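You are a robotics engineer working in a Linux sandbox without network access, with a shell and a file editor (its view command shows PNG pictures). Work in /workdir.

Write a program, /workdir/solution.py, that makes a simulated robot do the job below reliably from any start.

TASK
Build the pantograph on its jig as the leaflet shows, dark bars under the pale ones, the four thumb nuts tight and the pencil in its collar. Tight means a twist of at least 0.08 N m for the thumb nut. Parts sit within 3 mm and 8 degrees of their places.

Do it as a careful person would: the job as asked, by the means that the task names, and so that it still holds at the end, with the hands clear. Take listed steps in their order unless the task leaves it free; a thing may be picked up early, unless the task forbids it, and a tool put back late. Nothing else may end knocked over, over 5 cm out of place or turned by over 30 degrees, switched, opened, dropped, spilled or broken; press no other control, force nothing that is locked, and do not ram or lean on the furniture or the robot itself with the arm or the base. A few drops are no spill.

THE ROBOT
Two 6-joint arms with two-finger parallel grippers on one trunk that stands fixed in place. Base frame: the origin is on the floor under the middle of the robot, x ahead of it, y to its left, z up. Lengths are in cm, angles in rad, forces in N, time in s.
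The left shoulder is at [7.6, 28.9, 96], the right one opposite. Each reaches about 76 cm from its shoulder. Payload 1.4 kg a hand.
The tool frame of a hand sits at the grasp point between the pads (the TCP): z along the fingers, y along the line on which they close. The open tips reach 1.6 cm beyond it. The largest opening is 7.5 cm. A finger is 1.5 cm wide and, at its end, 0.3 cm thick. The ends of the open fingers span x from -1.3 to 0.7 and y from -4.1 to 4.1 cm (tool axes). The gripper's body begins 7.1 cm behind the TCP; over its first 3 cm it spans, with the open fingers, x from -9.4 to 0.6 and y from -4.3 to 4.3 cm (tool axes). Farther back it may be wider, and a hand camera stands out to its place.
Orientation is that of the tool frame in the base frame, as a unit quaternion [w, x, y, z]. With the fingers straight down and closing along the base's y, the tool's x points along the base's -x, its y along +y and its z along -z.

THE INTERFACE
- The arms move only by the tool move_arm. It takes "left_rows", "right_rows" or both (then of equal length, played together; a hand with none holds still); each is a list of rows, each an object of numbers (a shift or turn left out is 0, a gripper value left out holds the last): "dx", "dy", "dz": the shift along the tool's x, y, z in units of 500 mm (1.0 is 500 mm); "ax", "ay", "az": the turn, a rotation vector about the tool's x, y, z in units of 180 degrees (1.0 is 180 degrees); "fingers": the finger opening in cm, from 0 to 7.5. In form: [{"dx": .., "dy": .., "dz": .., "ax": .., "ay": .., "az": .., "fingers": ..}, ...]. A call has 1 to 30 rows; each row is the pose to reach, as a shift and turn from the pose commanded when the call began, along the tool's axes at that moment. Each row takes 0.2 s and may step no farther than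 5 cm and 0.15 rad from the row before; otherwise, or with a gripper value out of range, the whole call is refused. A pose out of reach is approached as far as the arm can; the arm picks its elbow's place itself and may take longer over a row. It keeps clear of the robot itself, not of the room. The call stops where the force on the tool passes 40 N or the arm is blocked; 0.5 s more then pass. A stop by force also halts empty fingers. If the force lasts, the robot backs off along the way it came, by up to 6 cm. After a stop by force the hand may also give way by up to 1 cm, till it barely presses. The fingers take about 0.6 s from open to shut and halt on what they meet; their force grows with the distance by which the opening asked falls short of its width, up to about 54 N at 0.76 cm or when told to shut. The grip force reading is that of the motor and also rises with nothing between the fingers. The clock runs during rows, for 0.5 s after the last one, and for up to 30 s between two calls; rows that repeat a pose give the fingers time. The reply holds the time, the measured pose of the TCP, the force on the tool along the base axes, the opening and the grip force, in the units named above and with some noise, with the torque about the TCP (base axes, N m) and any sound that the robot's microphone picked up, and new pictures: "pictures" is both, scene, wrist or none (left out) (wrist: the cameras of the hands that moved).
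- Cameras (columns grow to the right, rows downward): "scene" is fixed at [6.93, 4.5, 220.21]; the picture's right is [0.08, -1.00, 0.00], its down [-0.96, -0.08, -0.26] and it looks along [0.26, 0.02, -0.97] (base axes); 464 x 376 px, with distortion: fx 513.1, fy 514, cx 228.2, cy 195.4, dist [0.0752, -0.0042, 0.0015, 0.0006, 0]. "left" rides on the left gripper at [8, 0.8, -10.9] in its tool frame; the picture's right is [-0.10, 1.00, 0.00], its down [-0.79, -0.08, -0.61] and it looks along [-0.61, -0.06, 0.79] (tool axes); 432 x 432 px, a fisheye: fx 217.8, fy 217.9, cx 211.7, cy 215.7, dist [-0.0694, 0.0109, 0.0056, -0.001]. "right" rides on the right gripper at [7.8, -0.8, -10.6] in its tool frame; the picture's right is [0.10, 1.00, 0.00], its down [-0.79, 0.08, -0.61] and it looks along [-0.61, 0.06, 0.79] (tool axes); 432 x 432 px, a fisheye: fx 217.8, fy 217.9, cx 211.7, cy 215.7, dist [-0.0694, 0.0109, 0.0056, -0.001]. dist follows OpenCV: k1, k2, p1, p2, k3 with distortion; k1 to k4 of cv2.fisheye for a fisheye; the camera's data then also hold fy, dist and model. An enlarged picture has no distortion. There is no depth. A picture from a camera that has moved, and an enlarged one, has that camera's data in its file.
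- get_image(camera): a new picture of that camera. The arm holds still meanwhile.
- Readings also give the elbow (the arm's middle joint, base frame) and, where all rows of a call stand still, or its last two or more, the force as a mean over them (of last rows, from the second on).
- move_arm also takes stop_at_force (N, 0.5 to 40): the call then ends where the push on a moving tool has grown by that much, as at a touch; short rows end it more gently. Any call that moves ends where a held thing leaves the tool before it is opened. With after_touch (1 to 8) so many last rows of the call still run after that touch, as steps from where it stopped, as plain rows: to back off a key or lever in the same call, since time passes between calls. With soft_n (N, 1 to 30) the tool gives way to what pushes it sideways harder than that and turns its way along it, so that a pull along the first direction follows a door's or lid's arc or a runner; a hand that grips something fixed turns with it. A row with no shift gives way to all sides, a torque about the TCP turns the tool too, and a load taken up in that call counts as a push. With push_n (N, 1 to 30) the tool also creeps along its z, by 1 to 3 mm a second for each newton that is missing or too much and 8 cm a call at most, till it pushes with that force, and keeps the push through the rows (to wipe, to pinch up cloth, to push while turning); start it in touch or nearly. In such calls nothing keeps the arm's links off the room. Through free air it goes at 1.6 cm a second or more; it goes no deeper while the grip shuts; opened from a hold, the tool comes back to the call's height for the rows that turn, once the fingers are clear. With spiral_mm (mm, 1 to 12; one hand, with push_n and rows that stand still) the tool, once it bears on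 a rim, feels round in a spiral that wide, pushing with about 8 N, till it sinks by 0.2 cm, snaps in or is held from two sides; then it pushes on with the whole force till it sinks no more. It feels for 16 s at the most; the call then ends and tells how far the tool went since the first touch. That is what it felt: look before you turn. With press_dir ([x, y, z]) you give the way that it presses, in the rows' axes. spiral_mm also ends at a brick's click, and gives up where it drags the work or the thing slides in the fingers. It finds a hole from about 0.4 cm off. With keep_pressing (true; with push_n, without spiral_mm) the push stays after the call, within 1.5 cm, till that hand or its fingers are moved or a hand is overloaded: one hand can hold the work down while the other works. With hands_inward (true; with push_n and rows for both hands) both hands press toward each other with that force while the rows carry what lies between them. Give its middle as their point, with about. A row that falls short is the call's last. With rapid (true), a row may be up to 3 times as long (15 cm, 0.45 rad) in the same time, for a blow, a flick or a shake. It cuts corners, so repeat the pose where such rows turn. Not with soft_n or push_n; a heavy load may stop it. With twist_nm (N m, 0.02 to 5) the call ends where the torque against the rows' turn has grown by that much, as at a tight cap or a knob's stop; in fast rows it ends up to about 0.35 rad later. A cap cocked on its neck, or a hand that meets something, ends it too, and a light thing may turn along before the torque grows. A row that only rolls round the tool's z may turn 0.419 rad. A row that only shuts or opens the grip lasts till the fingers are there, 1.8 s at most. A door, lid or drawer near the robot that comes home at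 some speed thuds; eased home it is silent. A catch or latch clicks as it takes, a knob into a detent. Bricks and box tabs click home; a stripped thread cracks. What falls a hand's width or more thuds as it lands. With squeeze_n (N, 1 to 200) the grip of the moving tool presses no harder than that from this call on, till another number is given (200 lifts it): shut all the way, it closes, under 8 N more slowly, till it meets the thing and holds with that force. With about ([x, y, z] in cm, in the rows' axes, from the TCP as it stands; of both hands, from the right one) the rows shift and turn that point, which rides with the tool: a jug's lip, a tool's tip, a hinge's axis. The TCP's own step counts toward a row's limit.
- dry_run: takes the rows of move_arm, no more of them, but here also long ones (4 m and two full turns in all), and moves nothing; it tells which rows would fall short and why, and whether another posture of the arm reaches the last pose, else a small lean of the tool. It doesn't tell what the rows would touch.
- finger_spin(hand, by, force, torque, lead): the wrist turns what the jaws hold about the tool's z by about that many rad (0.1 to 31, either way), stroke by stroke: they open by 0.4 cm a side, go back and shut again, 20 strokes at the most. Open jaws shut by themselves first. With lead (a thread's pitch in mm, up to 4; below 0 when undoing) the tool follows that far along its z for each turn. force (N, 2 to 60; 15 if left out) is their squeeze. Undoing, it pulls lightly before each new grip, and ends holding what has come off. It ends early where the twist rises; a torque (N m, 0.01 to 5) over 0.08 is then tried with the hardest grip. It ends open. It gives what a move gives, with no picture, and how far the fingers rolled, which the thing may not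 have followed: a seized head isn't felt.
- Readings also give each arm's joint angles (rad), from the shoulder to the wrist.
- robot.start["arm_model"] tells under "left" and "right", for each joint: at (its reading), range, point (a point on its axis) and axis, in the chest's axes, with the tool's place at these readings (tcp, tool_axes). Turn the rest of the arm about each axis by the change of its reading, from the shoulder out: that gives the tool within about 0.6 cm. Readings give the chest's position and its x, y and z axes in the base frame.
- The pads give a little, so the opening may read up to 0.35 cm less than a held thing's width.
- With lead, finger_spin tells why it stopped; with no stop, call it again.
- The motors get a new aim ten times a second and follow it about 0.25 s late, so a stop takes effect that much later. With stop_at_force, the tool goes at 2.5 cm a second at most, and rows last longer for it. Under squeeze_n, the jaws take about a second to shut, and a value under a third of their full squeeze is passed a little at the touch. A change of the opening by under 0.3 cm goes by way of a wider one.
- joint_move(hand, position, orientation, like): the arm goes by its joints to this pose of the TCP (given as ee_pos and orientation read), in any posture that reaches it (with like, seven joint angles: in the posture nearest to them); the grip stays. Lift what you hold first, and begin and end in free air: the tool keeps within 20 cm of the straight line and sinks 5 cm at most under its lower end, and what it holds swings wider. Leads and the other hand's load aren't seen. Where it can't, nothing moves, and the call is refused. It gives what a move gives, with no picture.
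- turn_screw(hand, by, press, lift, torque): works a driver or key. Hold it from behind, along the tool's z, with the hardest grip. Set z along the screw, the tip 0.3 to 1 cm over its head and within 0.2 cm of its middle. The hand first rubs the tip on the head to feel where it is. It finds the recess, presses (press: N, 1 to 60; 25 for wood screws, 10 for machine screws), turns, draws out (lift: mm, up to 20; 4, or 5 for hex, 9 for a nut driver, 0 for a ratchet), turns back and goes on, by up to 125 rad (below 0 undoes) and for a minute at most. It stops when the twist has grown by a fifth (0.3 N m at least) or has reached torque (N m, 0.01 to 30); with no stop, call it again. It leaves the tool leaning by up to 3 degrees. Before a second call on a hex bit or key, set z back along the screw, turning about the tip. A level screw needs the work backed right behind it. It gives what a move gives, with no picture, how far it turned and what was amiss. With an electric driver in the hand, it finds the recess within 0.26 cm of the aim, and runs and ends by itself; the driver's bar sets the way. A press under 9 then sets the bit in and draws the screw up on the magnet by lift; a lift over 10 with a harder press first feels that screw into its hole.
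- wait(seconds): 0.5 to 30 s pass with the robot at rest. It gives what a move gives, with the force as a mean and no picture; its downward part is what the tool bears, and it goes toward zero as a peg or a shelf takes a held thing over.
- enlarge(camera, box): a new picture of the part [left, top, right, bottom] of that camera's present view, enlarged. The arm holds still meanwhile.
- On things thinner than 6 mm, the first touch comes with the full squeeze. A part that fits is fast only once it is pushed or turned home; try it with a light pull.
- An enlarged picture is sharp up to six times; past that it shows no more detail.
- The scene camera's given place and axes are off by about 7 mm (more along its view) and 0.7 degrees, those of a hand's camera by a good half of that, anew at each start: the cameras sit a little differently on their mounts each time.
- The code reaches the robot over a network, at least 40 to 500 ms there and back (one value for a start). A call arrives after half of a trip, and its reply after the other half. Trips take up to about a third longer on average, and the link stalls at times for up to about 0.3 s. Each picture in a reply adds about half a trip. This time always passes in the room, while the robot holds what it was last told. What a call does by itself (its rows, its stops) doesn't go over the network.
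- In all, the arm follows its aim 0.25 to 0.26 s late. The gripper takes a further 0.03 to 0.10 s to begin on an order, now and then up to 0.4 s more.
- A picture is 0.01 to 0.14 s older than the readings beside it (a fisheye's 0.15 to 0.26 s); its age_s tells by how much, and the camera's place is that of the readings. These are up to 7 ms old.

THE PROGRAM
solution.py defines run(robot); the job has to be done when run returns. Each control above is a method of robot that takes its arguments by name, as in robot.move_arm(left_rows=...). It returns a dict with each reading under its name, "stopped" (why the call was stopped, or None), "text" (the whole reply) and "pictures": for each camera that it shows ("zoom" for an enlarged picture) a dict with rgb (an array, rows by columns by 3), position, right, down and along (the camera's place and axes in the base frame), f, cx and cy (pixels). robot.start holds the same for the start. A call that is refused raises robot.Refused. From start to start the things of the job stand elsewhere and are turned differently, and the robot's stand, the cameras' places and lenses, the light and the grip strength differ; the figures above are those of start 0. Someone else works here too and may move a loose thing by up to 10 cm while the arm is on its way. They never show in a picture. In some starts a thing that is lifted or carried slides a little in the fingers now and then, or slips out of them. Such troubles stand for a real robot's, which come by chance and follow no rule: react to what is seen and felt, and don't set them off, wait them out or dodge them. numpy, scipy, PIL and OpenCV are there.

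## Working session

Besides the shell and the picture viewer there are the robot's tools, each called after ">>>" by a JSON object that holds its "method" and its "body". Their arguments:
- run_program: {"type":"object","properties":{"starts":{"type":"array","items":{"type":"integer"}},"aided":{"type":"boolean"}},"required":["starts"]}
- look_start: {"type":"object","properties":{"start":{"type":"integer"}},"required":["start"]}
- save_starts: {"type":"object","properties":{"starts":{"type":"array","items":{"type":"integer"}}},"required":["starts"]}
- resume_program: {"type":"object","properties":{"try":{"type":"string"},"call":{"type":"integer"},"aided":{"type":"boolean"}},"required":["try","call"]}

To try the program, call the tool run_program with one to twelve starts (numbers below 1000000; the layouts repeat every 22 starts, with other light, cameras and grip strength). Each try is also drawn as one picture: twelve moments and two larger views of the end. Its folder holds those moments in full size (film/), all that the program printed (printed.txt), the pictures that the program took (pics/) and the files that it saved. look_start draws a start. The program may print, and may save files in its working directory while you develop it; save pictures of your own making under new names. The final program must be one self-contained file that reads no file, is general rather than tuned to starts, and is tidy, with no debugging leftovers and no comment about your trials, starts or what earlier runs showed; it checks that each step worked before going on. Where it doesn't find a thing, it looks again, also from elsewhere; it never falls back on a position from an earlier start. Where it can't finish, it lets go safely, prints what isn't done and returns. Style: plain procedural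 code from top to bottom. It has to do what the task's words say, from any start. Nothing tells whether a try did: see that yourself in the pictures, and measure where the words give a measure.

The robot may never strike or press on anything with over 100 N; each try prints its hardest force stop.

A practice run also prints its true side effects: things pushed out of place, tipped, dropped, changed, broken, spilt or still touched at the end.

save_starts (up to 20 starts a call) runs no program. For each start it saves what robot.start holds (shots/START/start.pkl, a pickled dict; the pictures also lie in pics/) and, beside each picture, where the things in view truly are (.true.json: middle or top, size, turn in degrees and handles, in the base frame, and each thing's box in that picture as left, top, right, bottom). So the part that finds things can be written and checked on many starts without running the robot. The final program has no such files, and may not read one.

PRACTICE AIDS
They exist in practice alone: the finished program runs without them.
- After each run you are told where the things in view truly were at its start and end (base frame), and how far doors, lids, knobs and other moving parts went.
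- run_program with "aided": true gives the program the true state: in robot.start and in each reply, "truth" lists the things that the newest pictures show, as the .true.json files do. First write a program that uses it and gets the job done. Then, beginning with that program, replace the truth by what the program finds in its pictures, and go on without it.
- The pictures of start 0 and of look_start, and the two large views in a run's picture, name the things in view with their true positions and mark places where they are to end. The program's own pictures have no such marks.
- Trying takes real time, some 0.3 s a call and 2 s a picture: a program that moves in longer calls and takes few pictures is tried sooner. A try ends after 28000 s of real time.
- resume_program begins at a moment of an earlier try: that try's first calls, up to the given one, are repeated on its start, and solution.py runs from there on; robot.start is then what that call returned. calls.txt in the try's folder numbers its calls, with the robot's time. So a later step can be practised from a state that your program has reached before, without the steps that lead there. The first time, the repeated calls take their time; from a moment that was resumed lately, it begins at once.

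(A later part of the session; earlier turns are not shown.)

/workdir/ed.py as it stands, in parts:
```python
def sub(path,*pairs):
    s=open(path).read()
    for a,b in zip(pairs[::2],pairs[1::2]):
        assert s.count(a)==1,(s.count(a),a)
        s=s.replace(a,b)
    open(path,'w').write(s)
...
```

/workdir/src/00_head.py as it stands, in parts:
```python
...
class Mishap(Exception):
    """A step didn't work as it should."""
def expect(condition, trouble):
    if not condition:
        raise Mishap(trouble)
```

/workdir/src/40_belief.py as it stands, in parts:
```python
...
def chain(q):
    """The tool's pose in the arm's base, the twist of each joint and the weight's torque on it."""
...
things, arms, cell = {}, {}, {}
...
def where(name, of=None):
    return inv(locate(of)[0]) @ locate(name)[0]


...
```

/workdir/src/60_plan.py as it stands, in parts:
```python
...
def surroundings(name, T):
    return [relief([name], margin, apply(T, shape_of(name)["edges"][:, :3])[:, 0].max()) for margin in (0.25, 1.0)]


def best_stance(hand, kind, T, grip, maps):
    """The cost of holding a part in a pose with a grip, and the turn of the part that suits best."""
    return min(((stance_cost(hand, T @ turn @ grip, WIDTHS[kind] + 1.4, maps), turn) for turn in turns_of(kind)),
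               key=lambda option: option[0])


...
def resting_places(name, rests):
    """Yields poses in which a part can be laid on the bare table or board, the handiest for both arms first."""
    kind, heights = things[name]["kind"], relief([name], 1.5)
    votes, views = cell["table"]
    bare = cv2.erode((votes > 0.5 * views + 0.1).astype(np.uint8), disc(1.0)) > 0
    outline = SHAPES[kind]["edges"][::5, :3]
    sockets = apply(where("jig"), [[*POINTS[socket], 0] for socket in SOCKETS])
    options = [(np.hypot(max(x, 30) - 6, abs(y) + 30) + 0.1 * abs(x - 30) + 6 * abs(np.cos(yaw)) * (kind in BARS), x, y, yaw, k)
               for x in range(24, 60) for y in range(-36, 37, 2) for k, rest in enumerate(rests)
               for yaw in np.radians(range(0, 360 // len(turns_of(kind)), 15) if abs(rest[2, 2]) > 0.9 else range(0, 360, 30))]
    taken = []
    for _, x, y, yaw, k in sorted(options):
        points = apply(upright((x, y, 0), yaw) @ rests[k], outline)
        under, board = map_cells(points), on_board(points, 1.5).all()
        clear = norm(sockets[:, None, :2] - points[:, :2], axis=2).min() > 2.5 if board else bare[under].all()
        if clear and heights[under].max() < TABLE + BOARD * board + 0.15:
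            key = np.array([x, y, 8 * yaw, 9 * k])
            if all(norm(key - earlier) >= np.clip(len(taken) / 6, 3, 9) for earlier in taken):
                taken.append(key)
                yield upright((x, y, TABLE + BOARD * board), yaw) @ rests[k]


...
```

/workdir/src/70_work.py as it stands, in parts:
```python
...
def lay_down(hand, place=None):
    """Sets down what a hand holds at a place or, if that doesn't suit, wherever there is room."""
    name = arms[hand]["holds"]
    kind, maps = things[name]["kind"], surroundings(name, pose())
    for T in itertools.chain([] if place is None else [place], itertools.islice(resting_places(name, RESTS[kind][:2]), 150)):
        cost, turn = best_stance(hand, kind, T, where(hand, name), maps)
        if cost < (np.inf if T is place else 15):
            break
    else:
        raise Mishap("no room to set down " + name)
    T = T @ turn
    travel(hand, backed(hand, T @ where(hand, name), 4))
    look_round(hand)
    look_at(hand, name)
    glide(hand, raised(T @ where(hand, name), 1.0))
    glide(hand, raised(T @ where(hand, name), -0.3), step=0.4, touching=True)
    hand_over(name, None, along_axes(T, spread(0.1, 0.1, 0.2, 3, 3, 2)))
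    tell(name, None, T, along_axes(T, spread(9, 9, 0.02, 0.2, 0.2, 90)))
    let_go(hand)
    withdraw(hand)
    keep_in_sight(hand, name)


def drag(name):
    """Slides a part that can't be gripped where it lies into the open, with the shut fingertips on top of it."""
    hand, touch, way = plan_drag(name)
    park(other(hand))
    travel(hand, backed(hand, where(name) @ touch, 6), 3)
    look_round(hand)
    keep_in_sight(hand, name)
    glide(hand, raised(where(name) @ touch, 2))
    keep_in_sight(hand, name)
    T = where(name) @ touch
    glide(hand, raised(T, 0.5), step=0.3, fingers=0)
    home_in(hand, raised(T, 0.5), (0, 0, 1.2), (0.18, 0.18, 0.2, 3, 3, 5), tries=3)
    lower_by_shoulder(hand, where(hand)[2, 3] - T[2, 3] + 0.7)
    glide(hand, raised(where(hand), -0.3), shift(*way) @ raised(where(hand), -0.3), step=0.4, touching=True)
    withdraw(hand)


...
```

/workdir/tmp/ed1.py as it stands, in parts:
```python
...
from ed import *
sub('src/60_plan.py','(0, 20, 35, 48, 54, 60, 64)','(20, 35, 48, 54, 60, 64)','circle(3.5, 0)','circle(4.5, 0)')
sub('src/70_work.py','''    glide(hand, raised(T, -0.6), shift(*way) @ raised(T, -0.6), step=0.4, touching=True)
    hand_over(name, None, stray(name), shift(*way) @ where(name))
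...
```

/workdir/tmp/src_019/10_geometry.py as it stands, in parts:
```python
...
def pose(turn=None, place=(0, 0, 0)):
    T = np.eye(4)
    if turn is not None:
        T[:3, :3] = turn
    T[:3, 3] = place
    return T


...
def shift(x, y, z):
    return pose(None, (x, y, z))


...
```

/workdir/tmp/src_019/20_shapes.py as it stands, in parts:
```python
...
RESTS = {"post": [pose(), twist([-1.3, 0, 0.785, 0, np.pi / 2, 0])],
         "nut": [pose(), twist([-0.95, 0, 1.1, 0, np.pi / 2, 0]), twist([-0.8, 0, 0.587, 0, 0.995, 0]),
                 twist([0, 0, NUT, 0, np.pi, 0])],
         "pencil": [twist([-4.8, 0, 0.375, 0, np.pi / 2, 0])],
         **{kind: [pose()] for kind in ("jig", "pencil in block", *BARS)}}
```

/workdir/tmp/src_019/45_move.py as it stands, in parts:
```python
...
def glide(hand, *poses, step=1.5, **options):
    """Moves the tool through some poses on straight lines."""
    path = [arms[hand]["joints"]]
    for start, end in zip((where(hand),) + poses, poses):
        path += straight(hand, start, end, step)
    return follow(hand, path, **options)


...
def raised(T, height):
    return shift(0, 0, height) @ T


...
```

```bash
cd /workdir && cat src/00_head.py src/45_move.py src/50_look.py dev_tail.py e6.py e7.py
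```

```text
"""Builds the pantograph on its jig."""
import functools
import itertools
import time
from collections import Counter

import cv2
import numpy as np
from numpy.linalg import inv, norm
from scipy.linalg import block_diag
from scipy.spatial import ConvexHull
from scipy.spatial.transform import Rotation

TABLE = 74.0                      # height of the table top
PITCH = 11.2                      # from hole to hole in a bar
BOARD, SOCKET_FLOOR = 2.0, 1.2    # heights on the jig, above the table
BLOCK, STUD = 2.4, 4.55           # heights on a post
BAR = 0.6                         # thickness of a bar
NUT = 1.4                         # height of a nut
NUT_LOOSE, NUT_TIGHT = 5.4, 4.8   # its underside above the table, before and after it is screwed down
THREAD = 0.1                      # its way in one turn
PENCIL = 8.5                      # length of the pencil
POINTS = {name: np.array([7.8 * i, 8.037 * j + 0.5]) for name, (i, j) in dict(
    anchor=(-2, -1), left=(-1, 0), apex=(0, 1), right=(1, 0), ring=(2, -1), base=(0, -1)).items()}
SOCKETS = ("apex", "left", "right", "base")
BARS = {"long dark bar": ("anchor", "left", "apex"), "short dark bar": ("base", "right"),
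        "short pale bar": ("left", "base"), "long pale bar": ("apex", "right", "ring")}
STEPS = ([("post", (point,)) for point in SOCKETS] + list(BARS.items())
         + [("nut", (point,)) for point in SOCKETS] + [("pencil", ("ring",))])
WIDTHS = {"post": 1.6, "nut": 2.2, "pencil": 0.75, **dict.fromkeys(BARS, 2.0)}

# Colours, as logarithms of their ratios to the table's.
WOOD, DARK_WOOD = np.log([1.06, 0.93, 0.73]), np.log([0.60, 0.44, 0.40])
BLACK, STEEL = np.log([0.25, 0.24, 0.25]), np.log([0.72, 0.70, 0.68])
BRASS, RED = np.log([0.80, 0.62, 0.24]), np.log([0.90, 0.32, 0.25])


class Mishap(Exception):
    """A step didn't work as it should."""


def expect(condition, trouble):
    if not condition:
        raise Mishap(trouble)


# ---------------------------------------------------------------- moving

FRICTION = np.radians([0.46, 1.2, 1.0, 0.85, 0.78, 0.85])    # by this much each joint trails its aim,
STRETCHED = np.radians([-0.13, 0.55, -0.2, 0, 0, 0])         # by this much more with the arm stretched out,
SAG = np.radians([0, 0.25, 0.2, 0, 0, 0])                    # and by this much the weight pulls it on
PLAY = np.radians([0.16, 0.1, 0.02, 0.17, 0.17, 0.2])        # how far a link trails its motor
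JUMP = np.radians([0.12, 0.3, 0.3, 0.12, 0.1, 0.15])         # how inexact a small step of each joint is


def row_to(start, T, fingers):
    step = untwist(inv(start) @ T) / [50, 50, 50, np.pi, np.pi, np.pi]
    row = dict(zip(("dx", "dy", "dz", "ax", "ay", "az"), map(float, step)))
    return row if fingers is None else dict(row, fingers=float(np.clip(fingers, 0, 7.5)))


def send(hand, aims, **options):
    """Plays a list of (joint aims, finger opening or None), one row each unless a step is too long."""
    arm, rows = arms[hand], []
    last, longest = arm["aim"], 3 if options.get("rapid") else 1
    for q, fingers in aims:
        poses = [chain(last + (q - last) * k / 4)[0] for k in range(5)]
        steps = np.array([difference(b, a) for a, b in zip(poses, poses[1:])]) * 4 / longest
        count = 1 + int(max(norm(steps[:, :3], axis=1).max() / 4.5, norm(steps[:, 3:], axis=1).max() / 0.14))
        rows += [(aim, chain(aim)[0], fingers) for aim in np.linspace(last, q, count + 1)[1:]]
        last = q
    cell["pictures"].clear()
    while rows:
        start = chain(arm["aim"])[0]
        count = len(list(itertools.takewhile(lambda row: norm(difference(row[1], start)[3:]) < 2.7, rows[:30])))
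        part, rows = rows[:count], rows[count:]
        reply = cell["robot"].move_arm(**{hand + "_rows": [row_to(start, T, fingers) for _, T, fingers in part]}, **options)
        arm.update(aim=part[-1][0], driven=True)
        take_readings(reply)
        if reply["stopped"] or "out of reach" in reply["text"]:
            foreseen = "twist_nm" in options if reply["stopped"] else arm["adrift"]
            arm.update(aim=arm["joints"], adrift=True)
            expect(foreseen, reply["stopped"] or "a pose is out of reach")
            break
    return reply


def aim_anew(hand):
    """After a stop the robot's aim isn't known exactly; this sets it to where the arm is. For free air only."""
    arm = arms[hand]
    if arm["adrift"]:
        x, y, z, w = Rotation.from_matrix(chain(arm["joints"])[0][:3, :3]).as_quat().tolist()
        reply = cell["robot"].joint_move(hand=hand, position=arm["readings"][hand + "_ee_pos"], orientation=[w, x, y, z],
                                         like=arm["readings"][hand + "_joint angles"])
        arm.update(aim=arm["joints"], adrift=False)
        take_readings(reply)


def follow(hand, path, fingers=None, touching=False, **options):
    """Leads the joints along a path of readings, aiming ahead of it by their friction.

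    In free air, what they fall short at the end tells the friction for the next time.
    """
    arm, aims = arms[hand], []
    side = np.sign(arm["side"])
    for last, q in zip(path, path[1:]):
        moves = abs(q - last) > 3e-4
        turns = moves & (np.sign(q - last) != side)
        side = np.where(moves, np.sign(q - last), side)
        friction = side * np.where(side > 0, *arm["friction"]) * (FRICTION + STRETCHED * ramp(chain(q)[2][1], 7.5, 13))
        if not aims or (abs(q - last) * turns).max() > 0.01:
            aims.append((last - SAG + friction * np.where(moves, 0.85, 0.3), fingers))
        aims.append((q - SAG + friction * np.where(moves, 1, 0.3), fingers))
    reply = send(hand, aims + aims[-1:] * 2 + [(path[-1] - SAG + 0.3 * friction, fingers)], **options)
    if not touching and not arm["adrift"]:
        short = np.clip(side * moves * (path[-1] - arm["joints"]) / FRICTION, -0.7, 0.7)
        arm["friction"] = np.clip(arm["friction"] + 0.45 * short * [side > 0, side < 0], [0.3, 0.6, 0.3, 0.3, 0.3, 0.3], 2.1)
    return reply


def through(hand, poses):
    """The joints' readings as the tool passes through some poses, without the first."""
    plain = np.array([joints_for(hand, T) for T in poses])
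    return [joints_for(hand, T, side) for T, side in zip(poses[1:], np.sign(np.diff(plain, axis=0)))]


def straight(hand, start, end, step):
    change = difference(end, start)
    count = 1 + int(max(norm(change[:3]) / step, norm(change[3:]) / 0.1))
    return through(hand, [displaced(start, change * k / count) for k in range(count + 1)])


def glide(hand, *poses, step=1.5, **options):
    """Moves the tool through some poses on straight lines."""
    path = [arms[hand]["joints"]]
    for start, end in zip((where(hand),) + poses, poses):
        path += straight(hand, start, end, step)
    return follow(hand, path, **options)


def shut(hand, force):
    send(hand, [(arms[hand]["aim"], 0)] * 2, squeeze_n=force)


def release(hand, opening):
    """Takes the strain out of the arm, then opens the fingers."""
    q = arms[hand]["joints"] - SAG
    send(hand, [(q, None), (q, opening)])


def raised(T, height):
    return shift(0, 0, height) @ T


def miss(hand, goal, point):
    """The shift of a point (tool frame) and the turn that would bring the tool to a pose; and each joint's share."""
    T = where(hand)
    twists = adjoint(shift(*-apply(T, point)) @ where(hand + " base")) @ chain(arms[hand]["joints"])[1]
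    return difference(goal @ shift(*point), T @ shift(*point)), twists


def home_in(hand, goal, point, tolerance, above=0.0, tries=8):
    """Nudges the fewest joints till the tool has a pose. Tells how many tolerances it is still off.

    With above, it stays that much higher, at the place from which the shoulder alone lowers it to the pose.
    """
    arm = arms[hand]
    tolerance = np.r_[tolerance[:3], np.radians(tolerance[3:])]
    for attempt in range(tries + 1):
        error, J = miss(hand, goal, point)
        weigh = np.eye(6)
        if above:
            weigh[[0, 1, 3, 4], 2] = -J[[0, 1, 3, 4], 1] / J[2, 1]
        error, J = (weigh @ error + [0, 0, above, 0, 0, 0]) / tolerance, weigh @ J / tolerance[:, None]
        best, change = error @ error - 0.3, None
        for chosen in itertools.product((0, 1), repeat=6):
            step = np.linalg.lstsq(J * chosen, error, rcond=1e-9)[0] * chosen
            cost = norm(error - J @ step) ** 2 + norm(J * chosen * JUMP) ** 2 * 0.4
            if cost < best:
                best, change = cost, step
        if abs(error).max() < 1 or change is None or attempt == tries:
            break
        change += (change != 0) * (arm["side"] - np.sign(change)) * arm["errors"][12:18]
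        follow(hand, [arm["joints"], arm["joints"] + change])
    return abs(error).max()


def lower_by_shoulder(hand, depth):
    """Lowers the tool while friction keeps all other joints just where they are."""
    arm, lever = arms[hand], -miss(hand, where(hand), (0, 0, 1))[1][2, 1]
    end = aim = arm["joints"][1] + depth / lever
    for _ in range(3):
        q = arm["joints"]
        follow(hand, list(np.linspace(q, np.r_[q[0], aim, q[2:]], 4)), touching=True)
        if (end - arm["joints"][1]) * lever < 0.2:
            break
        aim += min(end - arm["joints"][1], 0.01)


def rock(hand):
    """Rocks the wrist while the shoulder presses lightly, so that a part slides off the edge it has met."""
    middle = arms[hand]["aim"] + FRICTION * [0, 0.95, 0, 0, 0, 0]
    swing = (FRICTION + np.radians(1.3)) * [0, 0, 0, 1, 1, 1]
    rates = 2 * np.pi / np.array([1, 1, 1, 6, 4, 9])
    send(hand, [(middle + swing * np.sin(rates * k) * min(1, k / 5, (18 - k) / 6), None) for k in range(19)])


# ---------------------------------------------------------------- looking

SEEN, SEEN_IN_HAND = 0.35, 0.25    # the share of a thing's edges that must be met for it to count as seen


def shape_of(name):
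    kind = things[name]["kind"]
    if kind == "hand":
        return hand_shape(round(arms[name]["opening"], 2))
    return SHAPES.get("held post" if kind == "post" and things[name]["carrier"] in arms else kind)


def picture(hand, box=None):
    """What a hand's camera sees, or a box of that enlarged, once the arm has come to rest."""
    if not cell["pictures"]:
        time.sleep(0.25)
    if (hand, box) not in cell["pictures"]:
        robot = cell["robot"]
        reply = robot.enlarge(camera=hand, box=list(box)) if box else robot.get_image(camera=hand)
        cell["pictures"][hand, box] = reply["pictures"]["zoom" if box else hand]
    return cell["pictures"][hand, box]


def close_up(hand, place, radius):
    """An enlarged picture round a place in the base frame, in a list that is empty if it is out of view."""
    lens = cell["robot"].start["pictures"][hand]
    point = apply(inv(where(hand + " camera")), place)
    pixel, size = project(lens, point), np.array(lens["rgb"].shape[1::-1])
    if point[2] < 1 or not in_picture(lens, pixel):
        return []
    half = np.clip(lens["f"] * radius / norm(point) / size[0], 1 / 12, 1 / 4) * size
    middle = np.clip(pixel, half, size - half)
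    return [picture(hand, tuple(np.r_[middle - half, middle + half].astype(int).tolist()))]


def match(hand, name, pics, moved=0.0):
    """Fits a thing to pictures. Gives the share of its edges that are met, and what could be learnt."""
    frame, H = relation(name, hand + " camera")
    view = unit(frame[:3, 3]) @ frame[:3, :3]
    noise = spread(0.012, 0.012, 0.012, 0.1, 0.1, 0.05)
    if things[name]["kind"] in ("jig", *BARS):
        noise[:3, :3] += np.outer(view, view) * (0.003 * norm(frame[:3, 3])) ** 2
    else:
        noise += block_diag(np.outer(view, view) * (0.01 * norm(frame[:3, 3])) ** 2, np.eye(3) * 0.007 ** 2)
    before = H @ cell["doubt"] @ H.T + noise + moved
    to_camera = inv(where(hand + " camera"))
    others = [(shape_of(body), to_camera @ where(body)) for body in things if body != name and shape_of(body)]
    found, after, met = fit(pics, frame, [(shape_of(name), pose())], others, before) if pics else (frame, before, 0.0)
    return met, (H, before, untwist(inv(frame) @ found), after)


def at_pads(name, hand, doubt):
    """A covariance given along the tool's axes between the fingertips, in a part's frame."""
    to_part = adjoint(where(hand, name) @ shift(0, 0, 1.2))
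    return to_part @ doubt @ to_part.T


def stray(name):
    """The doubt about a thing that may have slid in the fingers, sit high on the jig or have been nudged."""
    thing = things[name]
    if thing["carrier"] in arms:
        return at_pads(name, thing["carrier"], spread(0.15, 0.01, 0.15, 0.3, 3, 0.3))
    if thing["carrier"] == "jig":
        return spread(0.04, 0.04, 0.25, 1.5, 1.5, 0.5)
    if name == "jig":
        return spread(0.2, 0.2, 0.01, 0.02, 0.02, 0.7)
    return along_axes(where(name), spread(0.2, 0.2, 0.03, 0.5, 0.5, 3))


def observe(hand, name, pics, strays=(0, 1, 4)):
    """Learns a thing's pose from pictures, allowing that it has moved if it fits clearly better so. Is it seen?"""
    fits = []
    for size in strays:
        moved = stray(name) * size ** 2
        met, lesson = match(hand, name, pics, moved)
        surprise = lesson[2] @ inv(lesson[1]) @ lesson[2]
        fits.append((met - 0.09 * len(fits) - 0.004 * max(surprise - 20, 0), moved, lesson))
    score, moved, lesson = max(fits, key=lambda option: option[0])
    seen = score > (SEEN_IN_HAND if things[name]["carrier"] in arms else SEEN)
    if seen:
        loosen(name, moved)
        learn(*lesson)
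    return seen


def pictures_of(hand, name):
    """The pictures that show a thing best from where a hand is."""
    kind = things[name]["kind"]
    if kind == "jig":
        return [picture(hand)] + close_up(hand, where(name)[:3, 3], 16)
    if kind in BARS:
        near = np.clip(where(hand, name)[0, 3], -PITCH / 2, PITCH / 2) * (len(BARS[kind]) > 2)
        return [picture(hand)] + close_up(hand, apply(where(name), (near, 0, BAR)), 8)
    height, radius = {"post": (2.2, 3.2), "nut": (0.8, 2.6)}.get(kind, (4.5, 5.5))
    return close_up(hand, apply(where(name), (0, 0, height)), radius)


def look_at(hand, name, **options):
    return observe(hand, name, pictures_of(hand, name), **options)


def check_ends(hand, name):
    """A bar also fits a tick off, or end for end; close-ups of its ends settle that. Was the belief right?"""
    half = PITCH * (len(BARS[name]) - 1) / 2
    pics = [pic for x in (-half, half) for pic in close_up(hand, apply(where(name), (x, 0, 1)), 3.5)]
    options, shares = [upright((ticks * PITCH / 6, 0, 0), yaw) for yaw in (0, np.pi)[:3 - len(turns_of(name))]
                       for ticks in (0, -1, 1)], []
    for T in options:
        recast(name, T)
        shares.append(match(hand, name, pics, spread(0.2, 0.1, 0.2, 1, 1, 0.5))[0] - 0.06 * bool(shares))
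        recast(name, inv(T))
    say('ends', name, len(pics), np.round(shares, 2))
    recast(name, options[np.argmax(shares)])
    if np.argmax(shares):
        loosen(name, spread(0.3, 0.2, 0.3, 1, 1.5, 1))
        observe(hand, name, pics + [picture(hand)])
    return not np.argmax(shares)


def look_round(hand, point=None):
    """Takes the hand's bearings from the jig, with a close-up of one point, and notes where the table is bare."""
    pics = close_up(hand, apply(where("jig"), [*POINTS[point], BOARD]), 3.5) if point else []
    seen = observe(hand, "jig", [picture(hand)] + pics)
    if seen:
        maps, weight = from_above(hand, TABLE)
        cell["table"] += [maps["table"] * weight, weight]
    return seen


# ================= DEV ONLY
import pickle, time, traceback, copy
np.set_printoptions(suppress=True, linewidth=220, precision=3)
LOG = []; DEV_T = globals().get('DEV_T', 3100)
def say(*a): DEV['troubles'] = DEV.get('troubles', 0) + (str(a[0]) == 'TROUBLE'); print(f"[{DEV['n']} {DEV['t']:.0f}s]", *a, file=open('say.txt', 'a'))
DEV = dict(n=0, t=0, truth=[])
class Proxy:
    def __init__(s, r): s._r = r; s.start = r.start; s.Refused = r.Refused
    def __getattr__(s, name):
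        def f(**kw):
            if DEV['t'] > DEV_T or DEV['n'] > 1350 or DEV.get('troubles', 0) > 12: raise RuntimeError('dev limit')
            r = getattr(s._r, name)(**kw); DEV['n'] += 1; DEV['t'] = r.get('t', DEV['t'])
            if r.get('truth'): DEV['truth'] = r['truth']
            for k, p in r['pictures'].items():
                p['id'] = f"{DEV['n']}_{k}"
            LOG.append(dict(k='call', n=DEV['n'], name=name, kw={k: (len(v) if 'rows' in k else v) for k, v in kw.items()}, r={k: v for k, v in r.items() if k != 'pictures'},
                            pics={p['id']: dict(p, rgb=cv2.imencode('.jpg', p['rgb'], [1, 97, cv2.IMWRITE_JPEG_SAMPLING_FACTOR, cv2.IMWRITE_JPEG_SAMPLING_FACTOR_444])[1]) for p in r['pictures'].values()}))
            if 'sound' in r['text'] or 'out of reach' in r['text']: say('NOTE', [x[:200] for x in r['text'].split('\n') if 'sound' in x or 'out of reach' in x])
            if r.get('stopped'): say('STOPPED', name, r['stopped'])
            return r
        return f
_match, _observe, _send, _home_in, _learn, _identify, _patches = match, observe, send, home_in, learn, identify, patches
def match(hand, name, pics, moved=0.0):
    C = inv(where(hand + ' camera')); met, lesson = _match(hand, name, pics, moved); f = C @ where(name)
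    scene = {o: (things[o]['kind'], arms[o]['opening'] if o in arms else None, C @ where(o)) for o in things if shape_of(o)}
    DEV.setdefault('m', []).append((lesson[0], dict(k='obs', n=DEV['n'], name=name, pics=[p.get('id') for p in pics], scene=scene, frame=f, doubt=lesson[1], found=f @ twist(lesson[2]), after=lesson[3], met=met, camera=inv(C))))
    return met, lesson
def learn(H, *a):
    DEV['H'] = H; _learn(H, *a)
def observe(hand, name, pics, *a, **k):
    DEV['m'] = []; seen = _observe(hand, name, pics, *a, **k)
    i = [j for j, m in enumerate(DEV['m']) if m[0] is DEV['H']][0] if seen else 0; l = DEV['m'][i][1]; v = untwist(inv(l['frame']) @ l['found']); l['T'] = where(name); LOG.append(l)
    say('  obs', hand[0], name, '' if seen else 'UNSEEN', 'STRAY%d' % i if i else '', 'met', np.round([m[1]['met'] for m in DEV['m']], 2), 'd', v[:3].round(2), np.degrees(v[3:]).round(1), f"chi {np.sqrt(v @ inv(l['doubt']) @ v):.1f} at", l['T'][:3, 3].round(2))
    return seen
def identify(hand, name, kind, place, yaw):
    DEV['m'] = ms = []; ok = _identify(hand, name, kind, place, yaw)
    if not ok: LOG.append(max((m[1] for m in ms), key=lambda l: l['met']))
    say('ident', hand[0], name, '|', kind, ok, place.round(1), np.sort(np.round([m[1]['met'] for m in ms], 2))[::-1][:3], *([where(name)[:3, 3].round(1), np.degrees([yaw_of(where(name)), np.pi - lean(where(name))]).round()] if ok else []), truth_near(kind.replace(' in block', ' stub'), place))
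    return ok
def patches(hand, kind):
    out = _patches(hand, kind)
    if DEV.get('snap') != DEV['t']: DEV['snap'] = DEV['t']; snap(hand)
    return out
def snap(hand=None):
    LOG.append(dict(k='snap', n=DEV['n'], hand=hand, things=copy.deepcopy(things), arms=copy.deepcopy(arms), pics={k: p['id'] for k, p in cell['pictures'].items()},
        cell={k: (v.astype(np.float16) if k == 'table' else copy.deepcopy(v)) for k, v in cell.items() if k not in ('robot', 'pictures')}))
_mount, _tighten = mount, tighten
def tighten(step):
    snap(); _tighten(step)
def mount(step):
    snap(); _mount(step)
def send(hand, aims, *a, **k):
    q0, a0 = arms[hand]['joints'], arms[hand]['aim']; r = _send(hand, aims, *a, **k)
    LOG.append(dict(k='send', n=DEV['n'], hand=hand, q0=q0, a0=a0, aims=aims, q=arms[hand]['joints'], T=where(hand), nudge=DEV.get('nudge'))); return r
def home_in(hand, goal, point, *a, **k):
    n = DEV['n']; e0 = miss(hand, goal, point)[0]; DEV['nudge'] = True; out = _home_in(hand, goal, point, *a, **k); DEV['nudge'] = False; e = miss(hand, goal, point)[0]
    say('  home', hand, DEV['n'] - n, 'nudges', f'{out:.1f}', 'from', e0[:3].round(2), 'to', e[:3].round(2), np.degrees(e[3:]).round(1)); return out
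def truth_near(word, place):
    c = [t for t in DEV['truth'] if word in t['name']]
    if not c: return None
    t = min(c, key=lambda t: norm(np.array(t['centre']) - place)); return t['centre'][:2], t['foot_top_z'], t['yaw'], t['tilt']
def state(h): return f"lag {np.degrees(arms[h]['aim'] - arms[h]['joints']).round(1)} F {arms[h]['readings'][h + '_ft_force']} w {arms[h]['opening']}"
_run = run
def run(robot):
    t0 = time.time(); LOG.append(dict(k='start', n=0, start=robot.start))
    try: _run(Proxy(robot))
    except Exception: say(traceback.format_exc()); print(traceback.format_exc()[-100:])
    finally:
        say('wall', time.time() - t0, 'cpu', time.process_time())
        pickle.dump(LOG, open('log.pkl', 'wb'))


# ---- DEV: injected drops
INJ = dict(done=set(), armed=False)
_travel0, _send0, _begin0, _undone0 = travel, send, begin, undone
def begin(robot):
    _begin0(robot); INJ['rng'] = np.random.default_rng(int(robot.start['pictures']['left']['rgb'].sum()))
    INJ['p'] = INJ_MODES[INJ['rng'].integers(len(INJ_MODES))]; INJ['skip'] = set(); say('MODE', INJ['p'])
def travel(hand, T, fingers=None):
    name = arms[hand]['holds']
    if name and name not in INJ['done']:
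        INJ['done'].add(name); INJ['armed'] = INJ['rng'].random() < INJ['p'][things[name]['kind'].split()[-1]]
    _travel0(hand, T, fingers)
def send(hand, aims, **options):
    if not INJ['armed']: return _send0(hand, aims, **options)
    INJ['armed'] = False; k = int(min(INJ['rng'].random() * 1.1, 1) * (len(aims) - 3))
    _send0(hand, aims[:k] + [(q, arms[hand]['opening'] + 1.2) for q, _ in aims[k:k + 3]]); say('INJECT', arms[hand]['holds'], k, len(aims), where(hand)[:3, 3]); DEV['troubles'] -= 1
    raise Mishap('inj')
def undone():
    return [s for s in _undone0() if s not in INJ['skip'] and not (s in cell['mounted'] and len(cell['tight']) >= INJ_TIGHT)]
def build():
    tries = dict.fromkeys(STEPS, 0)
    while undone():
        step = undone()[0]
        if tries[step] > 3:
            if step[0] != 'nut': return
            INJ['skip'].add(step); continue
        ok = attempt(tighten if step in cell["mounted"] else mount, step); tries[step] += not ok
        if not ok or not undone():
            any(attempt(clear_hands) and attempt(take_stock) for _ in range(2))
import builtins
def print(*a, **k):
    if k: builtins.print(*a, **k)
LOOKOUTS = LOOKOUTS[:5]
INJ_MODES = [dict(post=0, bar=0.8, nut=0.8, pencil=1), dict(post=0.6, bar=0, nut=0.8, pencil=1)]
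INJ_TIGHT = 1
DEV_T = 2300


# ---- DEV: drag physics
def truth_of(hand, name):
    cell['robot'].get_image(camera=hand); return truth_near(things[name]['kind'], where(name)[:3, 3])
def refind(name):
    kind = things[name]['kind']; forget(name); search(cell.pop('last seen'), lambda: not missing())
def forced(name, way, tilt, roll):
    global plan_drag
    T = where(name); outline = apply(T, shape_of(name)["solids"][0]["corners"]); tip = np.r_[outline.mean(0)[:2], outline[:, 2].max()]
    hand = min(HANDS, key=lambda h: norm(tip - arms[h]['base'][:3, 3])); bearing = np.arctan2(*(tip - arms[hand]["base"][:3, 3])[1::-1])
    tool = pinch(tip, bearing, np.radians(tilt)) @ upright((0, 0, 0), np.radians(roll)); ends = apply(tool, box((-0.75, 0.55), (-0.25, 0.25), [1.55]))
    tool[:3, 3] += tip - ends[ends[:, 2] < ends[:, 2].min() + 0.05].mean(0); way = rotation([0, 0, bearing]) @ way
    c = stance_cost(hand, tool, 0, surroundings(name, T))
    if c > 40: return say('DRAG skip', name, tilt, roll)
    keep = plan_drag; plan_drag = lambda n: (hand, inv(T) @ tool, way)
    overlook(tip[:2]); t0 = truth_of(hand, name); ok = attempt(drag, name); plan_drag = keep
    if ok: say('DRAG', name, tilt, roll, way.round(1), t0, truth_of(hand, name), norm(tip[:2] - arms[hand]['base'][:2, 3]).round(1)); refind(name)
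    else: clear_hands(); take_stock()
def build():
    d = lambda n: norm(where(n)[:2, 3] - arms['right']['base'][:2, 3])
    nuts = sorted([n for n in things if n.startswith('nut')], key=d)
    forced(nuts[-1], np.array([3.5, 0, 0]), 60, 90)
    n = nuts[-1]; t0 = truth_of(overlook(where(n)[:2, 3]), n)
    if attempt(drag, n): say('DRAG back', t0, truth_of('right', n)); refind(n)
    else: clear_hands(); take_stock()
    forced(nuts[-1], np.array([-4.5, 0, 0]), 60, 90)
    p = plan_move('short dark bar', where('jig') @ seat_of('short dark bar', BARS['short dark bar'])); pick(p['hand'], p['name'], p['grip'], p['cost']); lay_down(p['hand'])
    forced('short dark bar', np.array([-2, 4, 0]), 20, 0)
    cell['mounted'].update(dict.fromkeys(STEPS, 0)); cell['tight'].add(0)
```

```bash
cd /workdir && cat > tmp/edit1.py <<'EOF'
from ed import *
sub('src/60_plan.py', '''    for _, x, y, yaw, k in sorted(options):
        points''', '''    for spacing, (_, x, y, yaw, k) in itertools.product((9, 3), sorted(options)):
        points''', "np.clip(len(taken) / 6, 3, 9)", "np.clip(len(taken) / 6, 3, spacing)")
sub('src/70_work.py', '''    kind, maps = things[name]["kind"], surroundings(name, pose())
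    for T in itertools.chain([] if place is None else [place], itertools.islice(resting_places(name, RESTS[kind][:2]), 150)):
        cost, turn = best_stance(hand, kind, T, where(hand, name), maps)
        if cost < (np.inf if T is place else 15):
            break
    else:
        raise Mishap("no room to set down " + name)
    T = T @ turn
''', '''    kind, maps, options = things[name]["kind"], surroundings(name, pose()), []
    for T in itertools.chain([] if place is None else [place], itertools.islice(resting_places(name, RESTS[kind][:2]), 250)):
        cost, turn = best_stance(hand, kind, T, where(hand, name), maps)
        options.append((cost, T @ turn))
        if cost < (np.inf if T is place else 15):
            break
    cost, T = min(options, key=lambda option: option[0], default=(np.inf, None))
    expect(np.isfinite(cost), "no room to set down " + name)
''',
'''    glide(hand, raised(where(hand), -0.3), shift(*way) @ raised(where(hand), -0.3), step=0.4, touching=True)
''', '''    pressed = raised(where(hand), -0.3 - 1.6 * (norm(T[:2, 3] - arms[hand]["base"][:2, 3]) / 70) ** 2)
    glide(hand, pressed, shift(*way) @ pressed, step=0.4, touching=True)
''')
EOF
PYTHONPATH=. python3 tmp/edit1.py && cat src/55_find.py && cat t41.py smoke.py
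```

```text
# ---------------------------------------------------------------- finding things

GRID, CORNER, CELLS = 0.25, np.array([5.0, -85.0]), (320, 680)    # a map of the table, seen from above
PLACES = CORNER + GRID * np.moveaxis(np.indices(CELLS), 0, 2)

# How things look from above: their material, and the length, width and height of the patch that it makes.
PATCHES = {"jig": ("wood", 37, 23, BOARD), "long dark bar": ("dark", 24.9, 2, BAR), "long pale bar": ("wood", 24.9, 2, BAR),
           "short dark bar": ("dark", 13.7, 2, BAR), "short pale bar": ("wood", 13.7, 2, BAR),
           "pencil in block": ("red", 4, 0.8, 6.5), "pencil": ("red", 7, 0.7, 0.4),
           "post": ("black", 2.6, 1.8, 1.1), "nut": ("brass", 2, 2, 1.0), "eyelet": ("eyelet", 1, 1, 3.3)}
LOOKOUTS = [(0, 0), (0, -28), (0, 28), (-14, -12), (-14, 12), (12, -14), (12, 14), (-14, -36), (12, -36), (-14, 40), (12, 40)]


def map_cells(points):
    return tuple(np.clip(np.round((points[..., :2] - CORNER) / GRID), 0, np.subtract(CELLS, 1)).astype(int).T)


def paint(image, corners, value):
    """Fills the convex outline of some places on a map."""
    cv2.fillConvexPoly(image, cv2.convexHull(np.round((corners[:, 1::-1] - CORNER[::-1]) / GRID).astype(np.int32)), value)


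def disc(radius):
    return cv2.getStructuringElement(cv2.MORPH_ELLIPSE, (2 * round(radius / GRID) + 1,) * 2)


def onto_level(eye, points, level):
    """Where the lines of sight through some points meet a level."""
    return eye + (points - eye) * (eye[2] - level) / np.maximum(eye[2] - points[..., 2:], 0.3)


def ramp(x, nothing, full):
    return np.clip((x - nothing) / (full - nothing), 0, 1)


def from_above(hand, level):
    """Maps of the materials that a hand's camera sees, and of how well it sees each place past the known things."""
    pic, camera = picture(hand), where(hand + " camera")
    eye = camera[:3, 3]
    pixels = project(pic, apply(inv(camera), np.dstack([PLACES, np.full(CELLS, level)])))
    slant = np.arctan2(norm(PLACES - eye[:2], axis=2), eye[2] - level)
    covered = np.zeros(CELLS, np.uint8)
    for name in filter(shape_of, things):
        for body in shape_of(name)["solids"][name == "jig":]:
            paint(covered, onto_level(eye, apply(where(name), body["corners"]), level), 1)
    weight = in_picture(pic, pixels) * ramp(slant, 1.15, 0.7) * (cv2.dilate(covered, disc(0.4)) == 0)
    logs = np.log(sample(pic["rgb"], pixels) + 10.0)
    seen = logs[in_picture(pic, pixels) & (slant < 1.45)]
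    if len(seen) < 100:
        return dict.fromkeys(("table", *(patch[0] for patch in PATCHES.values())), 0 * weight), 0 * weight
    lightest = seen[seen[:, 2] > np.percentile(seen[:, 2], 97) - 0.3]
    unclipped = lightest[lightest[:, 0] <= max(np.log(255), np.percentile(lightest[:, 0], 10))]
    red, green, blue = np.moveaxis(logs - np.median(unclipped, 0), 2, 0)
    light, warmth, yellow = (red + green + blue) / 3, red - blue, 2 * green - red - blue
    dark = ramp(warmth, 0.1, 0.25) * ramp(light, -0.3, -0.5) * ramp(yellow, 0.05, -0.08)
    return dict(table=ramp(warmth, 0.25, 0.12) * ramp(light, -0.65, -0.45), dark=dark,
                wood=ramp(warmth, 0.12, 0.25) * ramp(red, -0.8, -0.5) * ramp(yellow, -0.15, -0.03) * (1 - dark),
                black=ramp(light, -0.55, -1.0) * ramp(warmth, 0.4, 0.2),
                brass=ramp(warmth, 0.55, 0.8) * ramp(yellow, -0.05, 0.15),
                eyelet=ramp(cv2.blur(blue, (15, 15)) - blue, 0.05, 0.35) * ramp(warmth, 0.4, 0.6),
                red=ramp(warmth, 0.3, 0.6) * ramp(yellow, -0.22, -0.4)), weight


def patches(hand, kind):
    """Places on the lines of sight to patches that look like a thing, with their directions; the best first."""
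    material, length, width, height = PATCHES[kind]
    level = TABLE + height + (kind in BARS)
    maps, weight = from_above(hand, level)
    image, ground = maps[material] * (weight > 0), np.maximum(maps["table"], maps["wood"] * (material != "wood"))
    layers = np.float32([image, (1 - ground) * (weight > 0), np.maximum(image, (weight == 0) * ("short" in kind))])
    rim = 2.0 if kind == "jig" else 1.0
    size = round((np.hypot(length, width) / 2 + 3) / GRID)
    x, y = np.mgrid[-size:size + 1, -size:size + 1] * GRID
    yaws = np.linspace(0, np.pi, int(min(2.5 * length, 60)), endpoint=False)
    scores = []
    for yaw in yaws:
        past, beside = abs(x * np.cos(yaw) + y * np.sin(yaw)) - length / 2, abs(y * np.cos(yaw) - x * np.sin(yaw)) - width / 2
        out = np.maximum(past, beside)
        inside, near, far, ends = (area / area.sum() for area in (
            out <= 0, abs(out / rim - 0.6) < 0.4, abs(out - 1.6) < 0.6, (beside < -0.2) & (abs(past - 1.7) < 0.8)))
        kernels = (inside - near, -0.5 * far, -1.6 * ends * (kind in BARS))
        scores.append(sum(cv2.filter2D(layer, -1, kernel) for layer, kernel in zip(layers, kernels) if kernel.any()))
    best, found = np.max(scores, 0), []
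    if kind != "jig":
        best[(weight < 0.4) | on_board(PLACES) & (material == "wood")] = 0
    least = 0.52 if kind == "jig" else 0.44 if kind in BARS else 0.3
    while best.max() > least and len(found) < (8 if length < 3 else 2):
        at = np.unravel_index(best.argmax(), CELLS)
        found.append((np.r_[PLACES[at], level], yaws[np.argmax([score[at] for score in scores])]))
        best[norm(PLACES - PLACES[at], axis=2) < (2.4 if length < 3 else max(4, width / 2))] = 0
    if "pale" in kind and len(cell["mounted"]) > len(SOCKETS):
        # On the board a pale bar shows by its eyelets alone.
        for (a, _), (b, _) in itertools.combinations(patches(hand, "eyelet"), 2):
            if abs(norm(b - a) / PITCH - 1) < 0.25 and on_board(np.array([a, b])).any():
                found += [(place, np.arctan2(*(b - a)[1::-1])) for place in ([a, b] if "long" in kind else [(a + b) / 2])]
    return found[:8]


def on_board(places, margin=0.0):
    jig = where("jig")
    return (abs((places[..., :2] - jig[:2, 3]) @ jig[:2, :2]) < np.subtract([18.5, 11.5], margin)).all(-1)


def bedded(kind, eye, place, yaws, lowest):
    """Guesses, along a line of sight, of how a long part would lie on what is under it."""
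    _, length, width, height = PATCHES[kind]
    heights, steps, slopes = relief([], 0), np.linspace(-0.5, 0.5, 51) * length, np.linspace(-0.5, 0.5, 51)
    found = []
    for level, yaw in itertools.product(TABLE + np.arange(lowest, 5, 0.5), yaws):
        foot = onto_level(eye, place, level + height)
        under = heights[map_cells(foot + np.outer(steps, [np.cos(yaw), np.sin(yaw), 0]))]
        bed, slope = min(zip((under - np.outer(slopes, steps)).max(1), slopes))
        T = upright([*foot[:2], bed], yaw) @ pose(rotation([0, -np.arctan(slope), 0])) @ RESTS[kind][0]
        if abs(bed - level) < 0.45:
            doubt = spread(50, 50, 0.15 * width, 6, 1, 6) + abs(slope) * spread(0, 0, 0.8, 0, 8, 0)
            found.append((T, along_axes(RESTS[kind][0], doubt), 0))
    return found


def guesses(kind, eye, place, yaw):
    """The poses that a thing may have if it makes a patch at a place, each with its doubt and its handicap."""
    height = PATCHES[kind][3]
    yaws = (yaw, yaw + np.pi) if kind in ("jig", "long pale bar", "pencil") else (yaw,)
    level = [upright(place - [0, 0, height], yaw) for yaw in yaws]
    if kind == "jig":
        return [(T, spread(50, 50, 0.01, 0.05, 0.05, 5), 0) for T in level]
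    if kind in BARS and not on_board(place):
        return [(T @ twist([0, 0, 0, 0, tip, 0]), spread(50, 50, 1, 1, 1, 3), 0.2 * abs(tip))
                for T in level for tip in (0, -0.1, 0.1)] + bedded(kind, eye, place, yaws, 0.5)
    if kind in BARS or kind == "pencil":
        return bedded(kind, eye, place, yaws, 0)
    ground = TABLE + BOARD * on_board(onto_level(eye, place, TABLE + BOARD + height))
    foot = onto_level(eye, place, ground + height) - [0, 0, height]
    poses = []
    for rest in RESTS[kind]:
        turns = range(0, 360, 30) if abs(rest[2, 2]) < 0.9 else (0, 30, 60) if kind == "post" else (0,)
        poses += [upright(foot, yaw + np.radians(turn)) @ rest for turn in turns]
    return [(T, along_axes(T, spread(50, 50, 0.02, 0.2, 0.2, 10)), 0.08 * (abs(T[2, 2]) < 0.9) - 0.03 * (T[2, 2] < -0.9))
            for T in poses]


def suppose(hand, name, kind, T, doubt):
    """Puts a thing into the belief, on the line of sight from a hand's camera."""
    put(name, kind, None, T, doubt)
    frame = where(name, hand + " camera")
    view = unit(frame[:3, 3]) @ frame[:3, :3]
    across = 1.5 if kind == "jig" else 0.3 if kind in ("post", "nut") else 0.6
    tell(name, hand + " camera", frame, block_diag(np.eye(3) * across ** 2 + np.outer(view, view) * 1e3, np.eye(3) * 10))


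def identify(hand, name, kind, place, yaw):
    """Takes a close look at a patch and, if it is the thing, keeps that in the belief."""
    earlier, pics, fits = things.get(name), None, []
    for T, doubt, handicap in guesses(kind, where(hand + " camera")[:3, 3], place, yaw):
        suppose(hand, name, kind, T, doubt)
        pics = pics or pictures_of(hand, name)
        fits.append((match(hand, name, pics)[0] - handicap, T, doubt))
    share, T, doubt = max(fits, key=lambda option: option[0], default=(0, None, None))
    if share > 0.48:
        suppose(hand, name, kind, T, doubt)
        if observe(hand, name, pics, (0,)):
            return True
    things.pop(name, None)
    if earlier:
        put(name, kind, None, earlier["pose"], spread(1, 1, 0.01, 0.05, 0.05, 2))
    return False


def missing():
    """The parts that aren't known to be anywhere, as pairs of a name and a kind."""
    parts = [(bar, bar) for bar in sorted(BARS)] + [("pencil", "pencil in block"), ("pencil", "pencil")]
    parts += [(f"{kind} {k}", kind) for kind in ("post", "nut") for k in range(len(SOCKETS))]
    return [(name, kind) for name, kind in parts if name not in things]


def discover(hand):
    """Looks for all missing parts in a hand's view."""
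    for kind in dict.fromkeys(kind for _, kind in missing()):
        for place, yaw in patches(hand, kind):
            name = next((name for name, other in missing() if other == kind), None)
            if not name or not identify(hand, name, kind, place, yaw):
                continue
            if kind in BARS:
                check_ends(hand, name)
            elif kind == "pencil in block":
                put("block", "block", name, pose(), spread(0.1, 0.1, 0.01, 0.1, 0.1, 0.1))
                hand_over("block", None, 0)
                things[name]["kind"] = "pencil"
                hand_over(name, None, spread(0.05, 0.05, 0.03, 1, 1, 0), raised(where(name), 0.5))


def overlook(place, hand=None):
    """Brings the camera of the nearer hand to where it sees the table round a place. Gives the hand."""
    hand = hand or min(HANDS, key=lambda hand: norm(place - arms[hand]["base"][:2, 3]))
    base = arms[hand]["base"][:2, 3]
    away = np.clip(place, [25, -60], [70, 60]) - base
    tip = base + unit(away) * np.clip(norm(away) - 6, 26, 48)
    park(other(hand))
    travel(hand, pinch([*tip, TABLE + 19], np.arctan2(away[1], away[0]), 0.3), None if arms[hand]["holds"] else 7.5)
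    return hand


def find_jig(near):
    for offset, by in itertools.product(LOOKOUTS[:5], (None, *HANDS)):
        if by is None or offset == (0, 0):
            hand = overlook(near + offset, by)
            if any(identify(hand, "jig", "jig", place, yaw) for place, yaw in patches(hand, "jig")):
                return hand
    raise Mishap("the jig isn't to be seen")


def search(near, found):
    """Looks over the table from one place after another till found() holds."""
    for offset in LOOKOUTS:
        if found():
            break
        hand = overlook(near + offset)
        look_round(hand)
        discover(hand)
import re,glob,sys,pickle,numpy as np
for d in sorted(glob.glob(f'runs/{sys.argv[1]}_*')):
    L=pickle.load(open(d+'/log.pkl','rb')); C=[l for l in L if l['k']=='call']; out=''; cur=None
    for l in open(d+'/say.txt'):
        m=re.match(r'\[(\d+) ',l)
        if not m: continue
        n=int(m[1])
        if 'INJECT' in l:
            m=re.search(r'INJECT (.*?) (\d+) (\d+) \[(.*)\]',l); cur=m[1]; p=np.array(m[4].split(),float); w=re.sub(r' \d','',cur)
            old=[t['centre'] for c in C[:n-1] for t in c['r'].get('truth',[]) if w in t['name']]
            new=[t for c in C[n+2:n+40] for t in c['r'].get('truth',[]) if w in t['name'] and min(np.linalg.norm(np.subtract(old,t['centre']),axis=1))>.2]
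            t=new[0] if new else None
            out+=f"\n{d.split('start')[1]} {n} {cur} z{p[2]-74:.0f} -> "+(f"{np.round(np.subtract(t['centre'],p)[:2]).astype(int)} z{t['foot_top_z'][0]-74:.1f} t{t['tilt']}:" if t else '?:')
        elif cur and 'TROUBLE' in l and 'inj' not in l: out+=' T('+l.split('TROUBLE ')[1].strip()[-14:]+')'
        elif cur and 'ident' in l and ' True ' in l: out+=' id'+re.findall(r'\[[^\[]*?\s(\d+)\.\]',l)[-1]
        elif cur and 'PLAN' in l: out+=' P'+('' if l.strip().endswith('None') else '>')
        elif cur and 'confirm '+cur in l: out+=' OK'; cur=None
    print('\n'.join(x[:170] for x in out.split('\n')[1:]))
# replays a logged run's replies for the first calls, to catch silly errors
import pickle,os,sys,cv2,runpy
L=pickle.load(open('/workdir/runs/016_start71/log.pkl','rb')); C=[l for l in L if l['k']=='call']
os.makedirs('/tmp/smoke',exist_ok=True); os.chdir('/tmp/smoke'); open('say.txt','w')
class Done(BaseException): pass
class R:
    start=L[0]['start']; n=0
    class Refused(Exception): pass
    def __getattr__(s,name):
        def f(**kw):
            c=C[R.n]; R.n+=1
            if c['name']!=name or R.n>int((sys.argv+[70])[1]): raise Done
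            return dict(c['r'],pictures={k.split('_')[1]:dict(p,rgb=cv2.imdecode(p['rgb'],1)) for k,p in c['pics'].items()})
        return f
try: runpy.run_path('/workdir/solution.py')['run'](R())
except Done: print('smoke ok after',R.n,'calls')
else: print(open('say.txt').read()[-700:])
```

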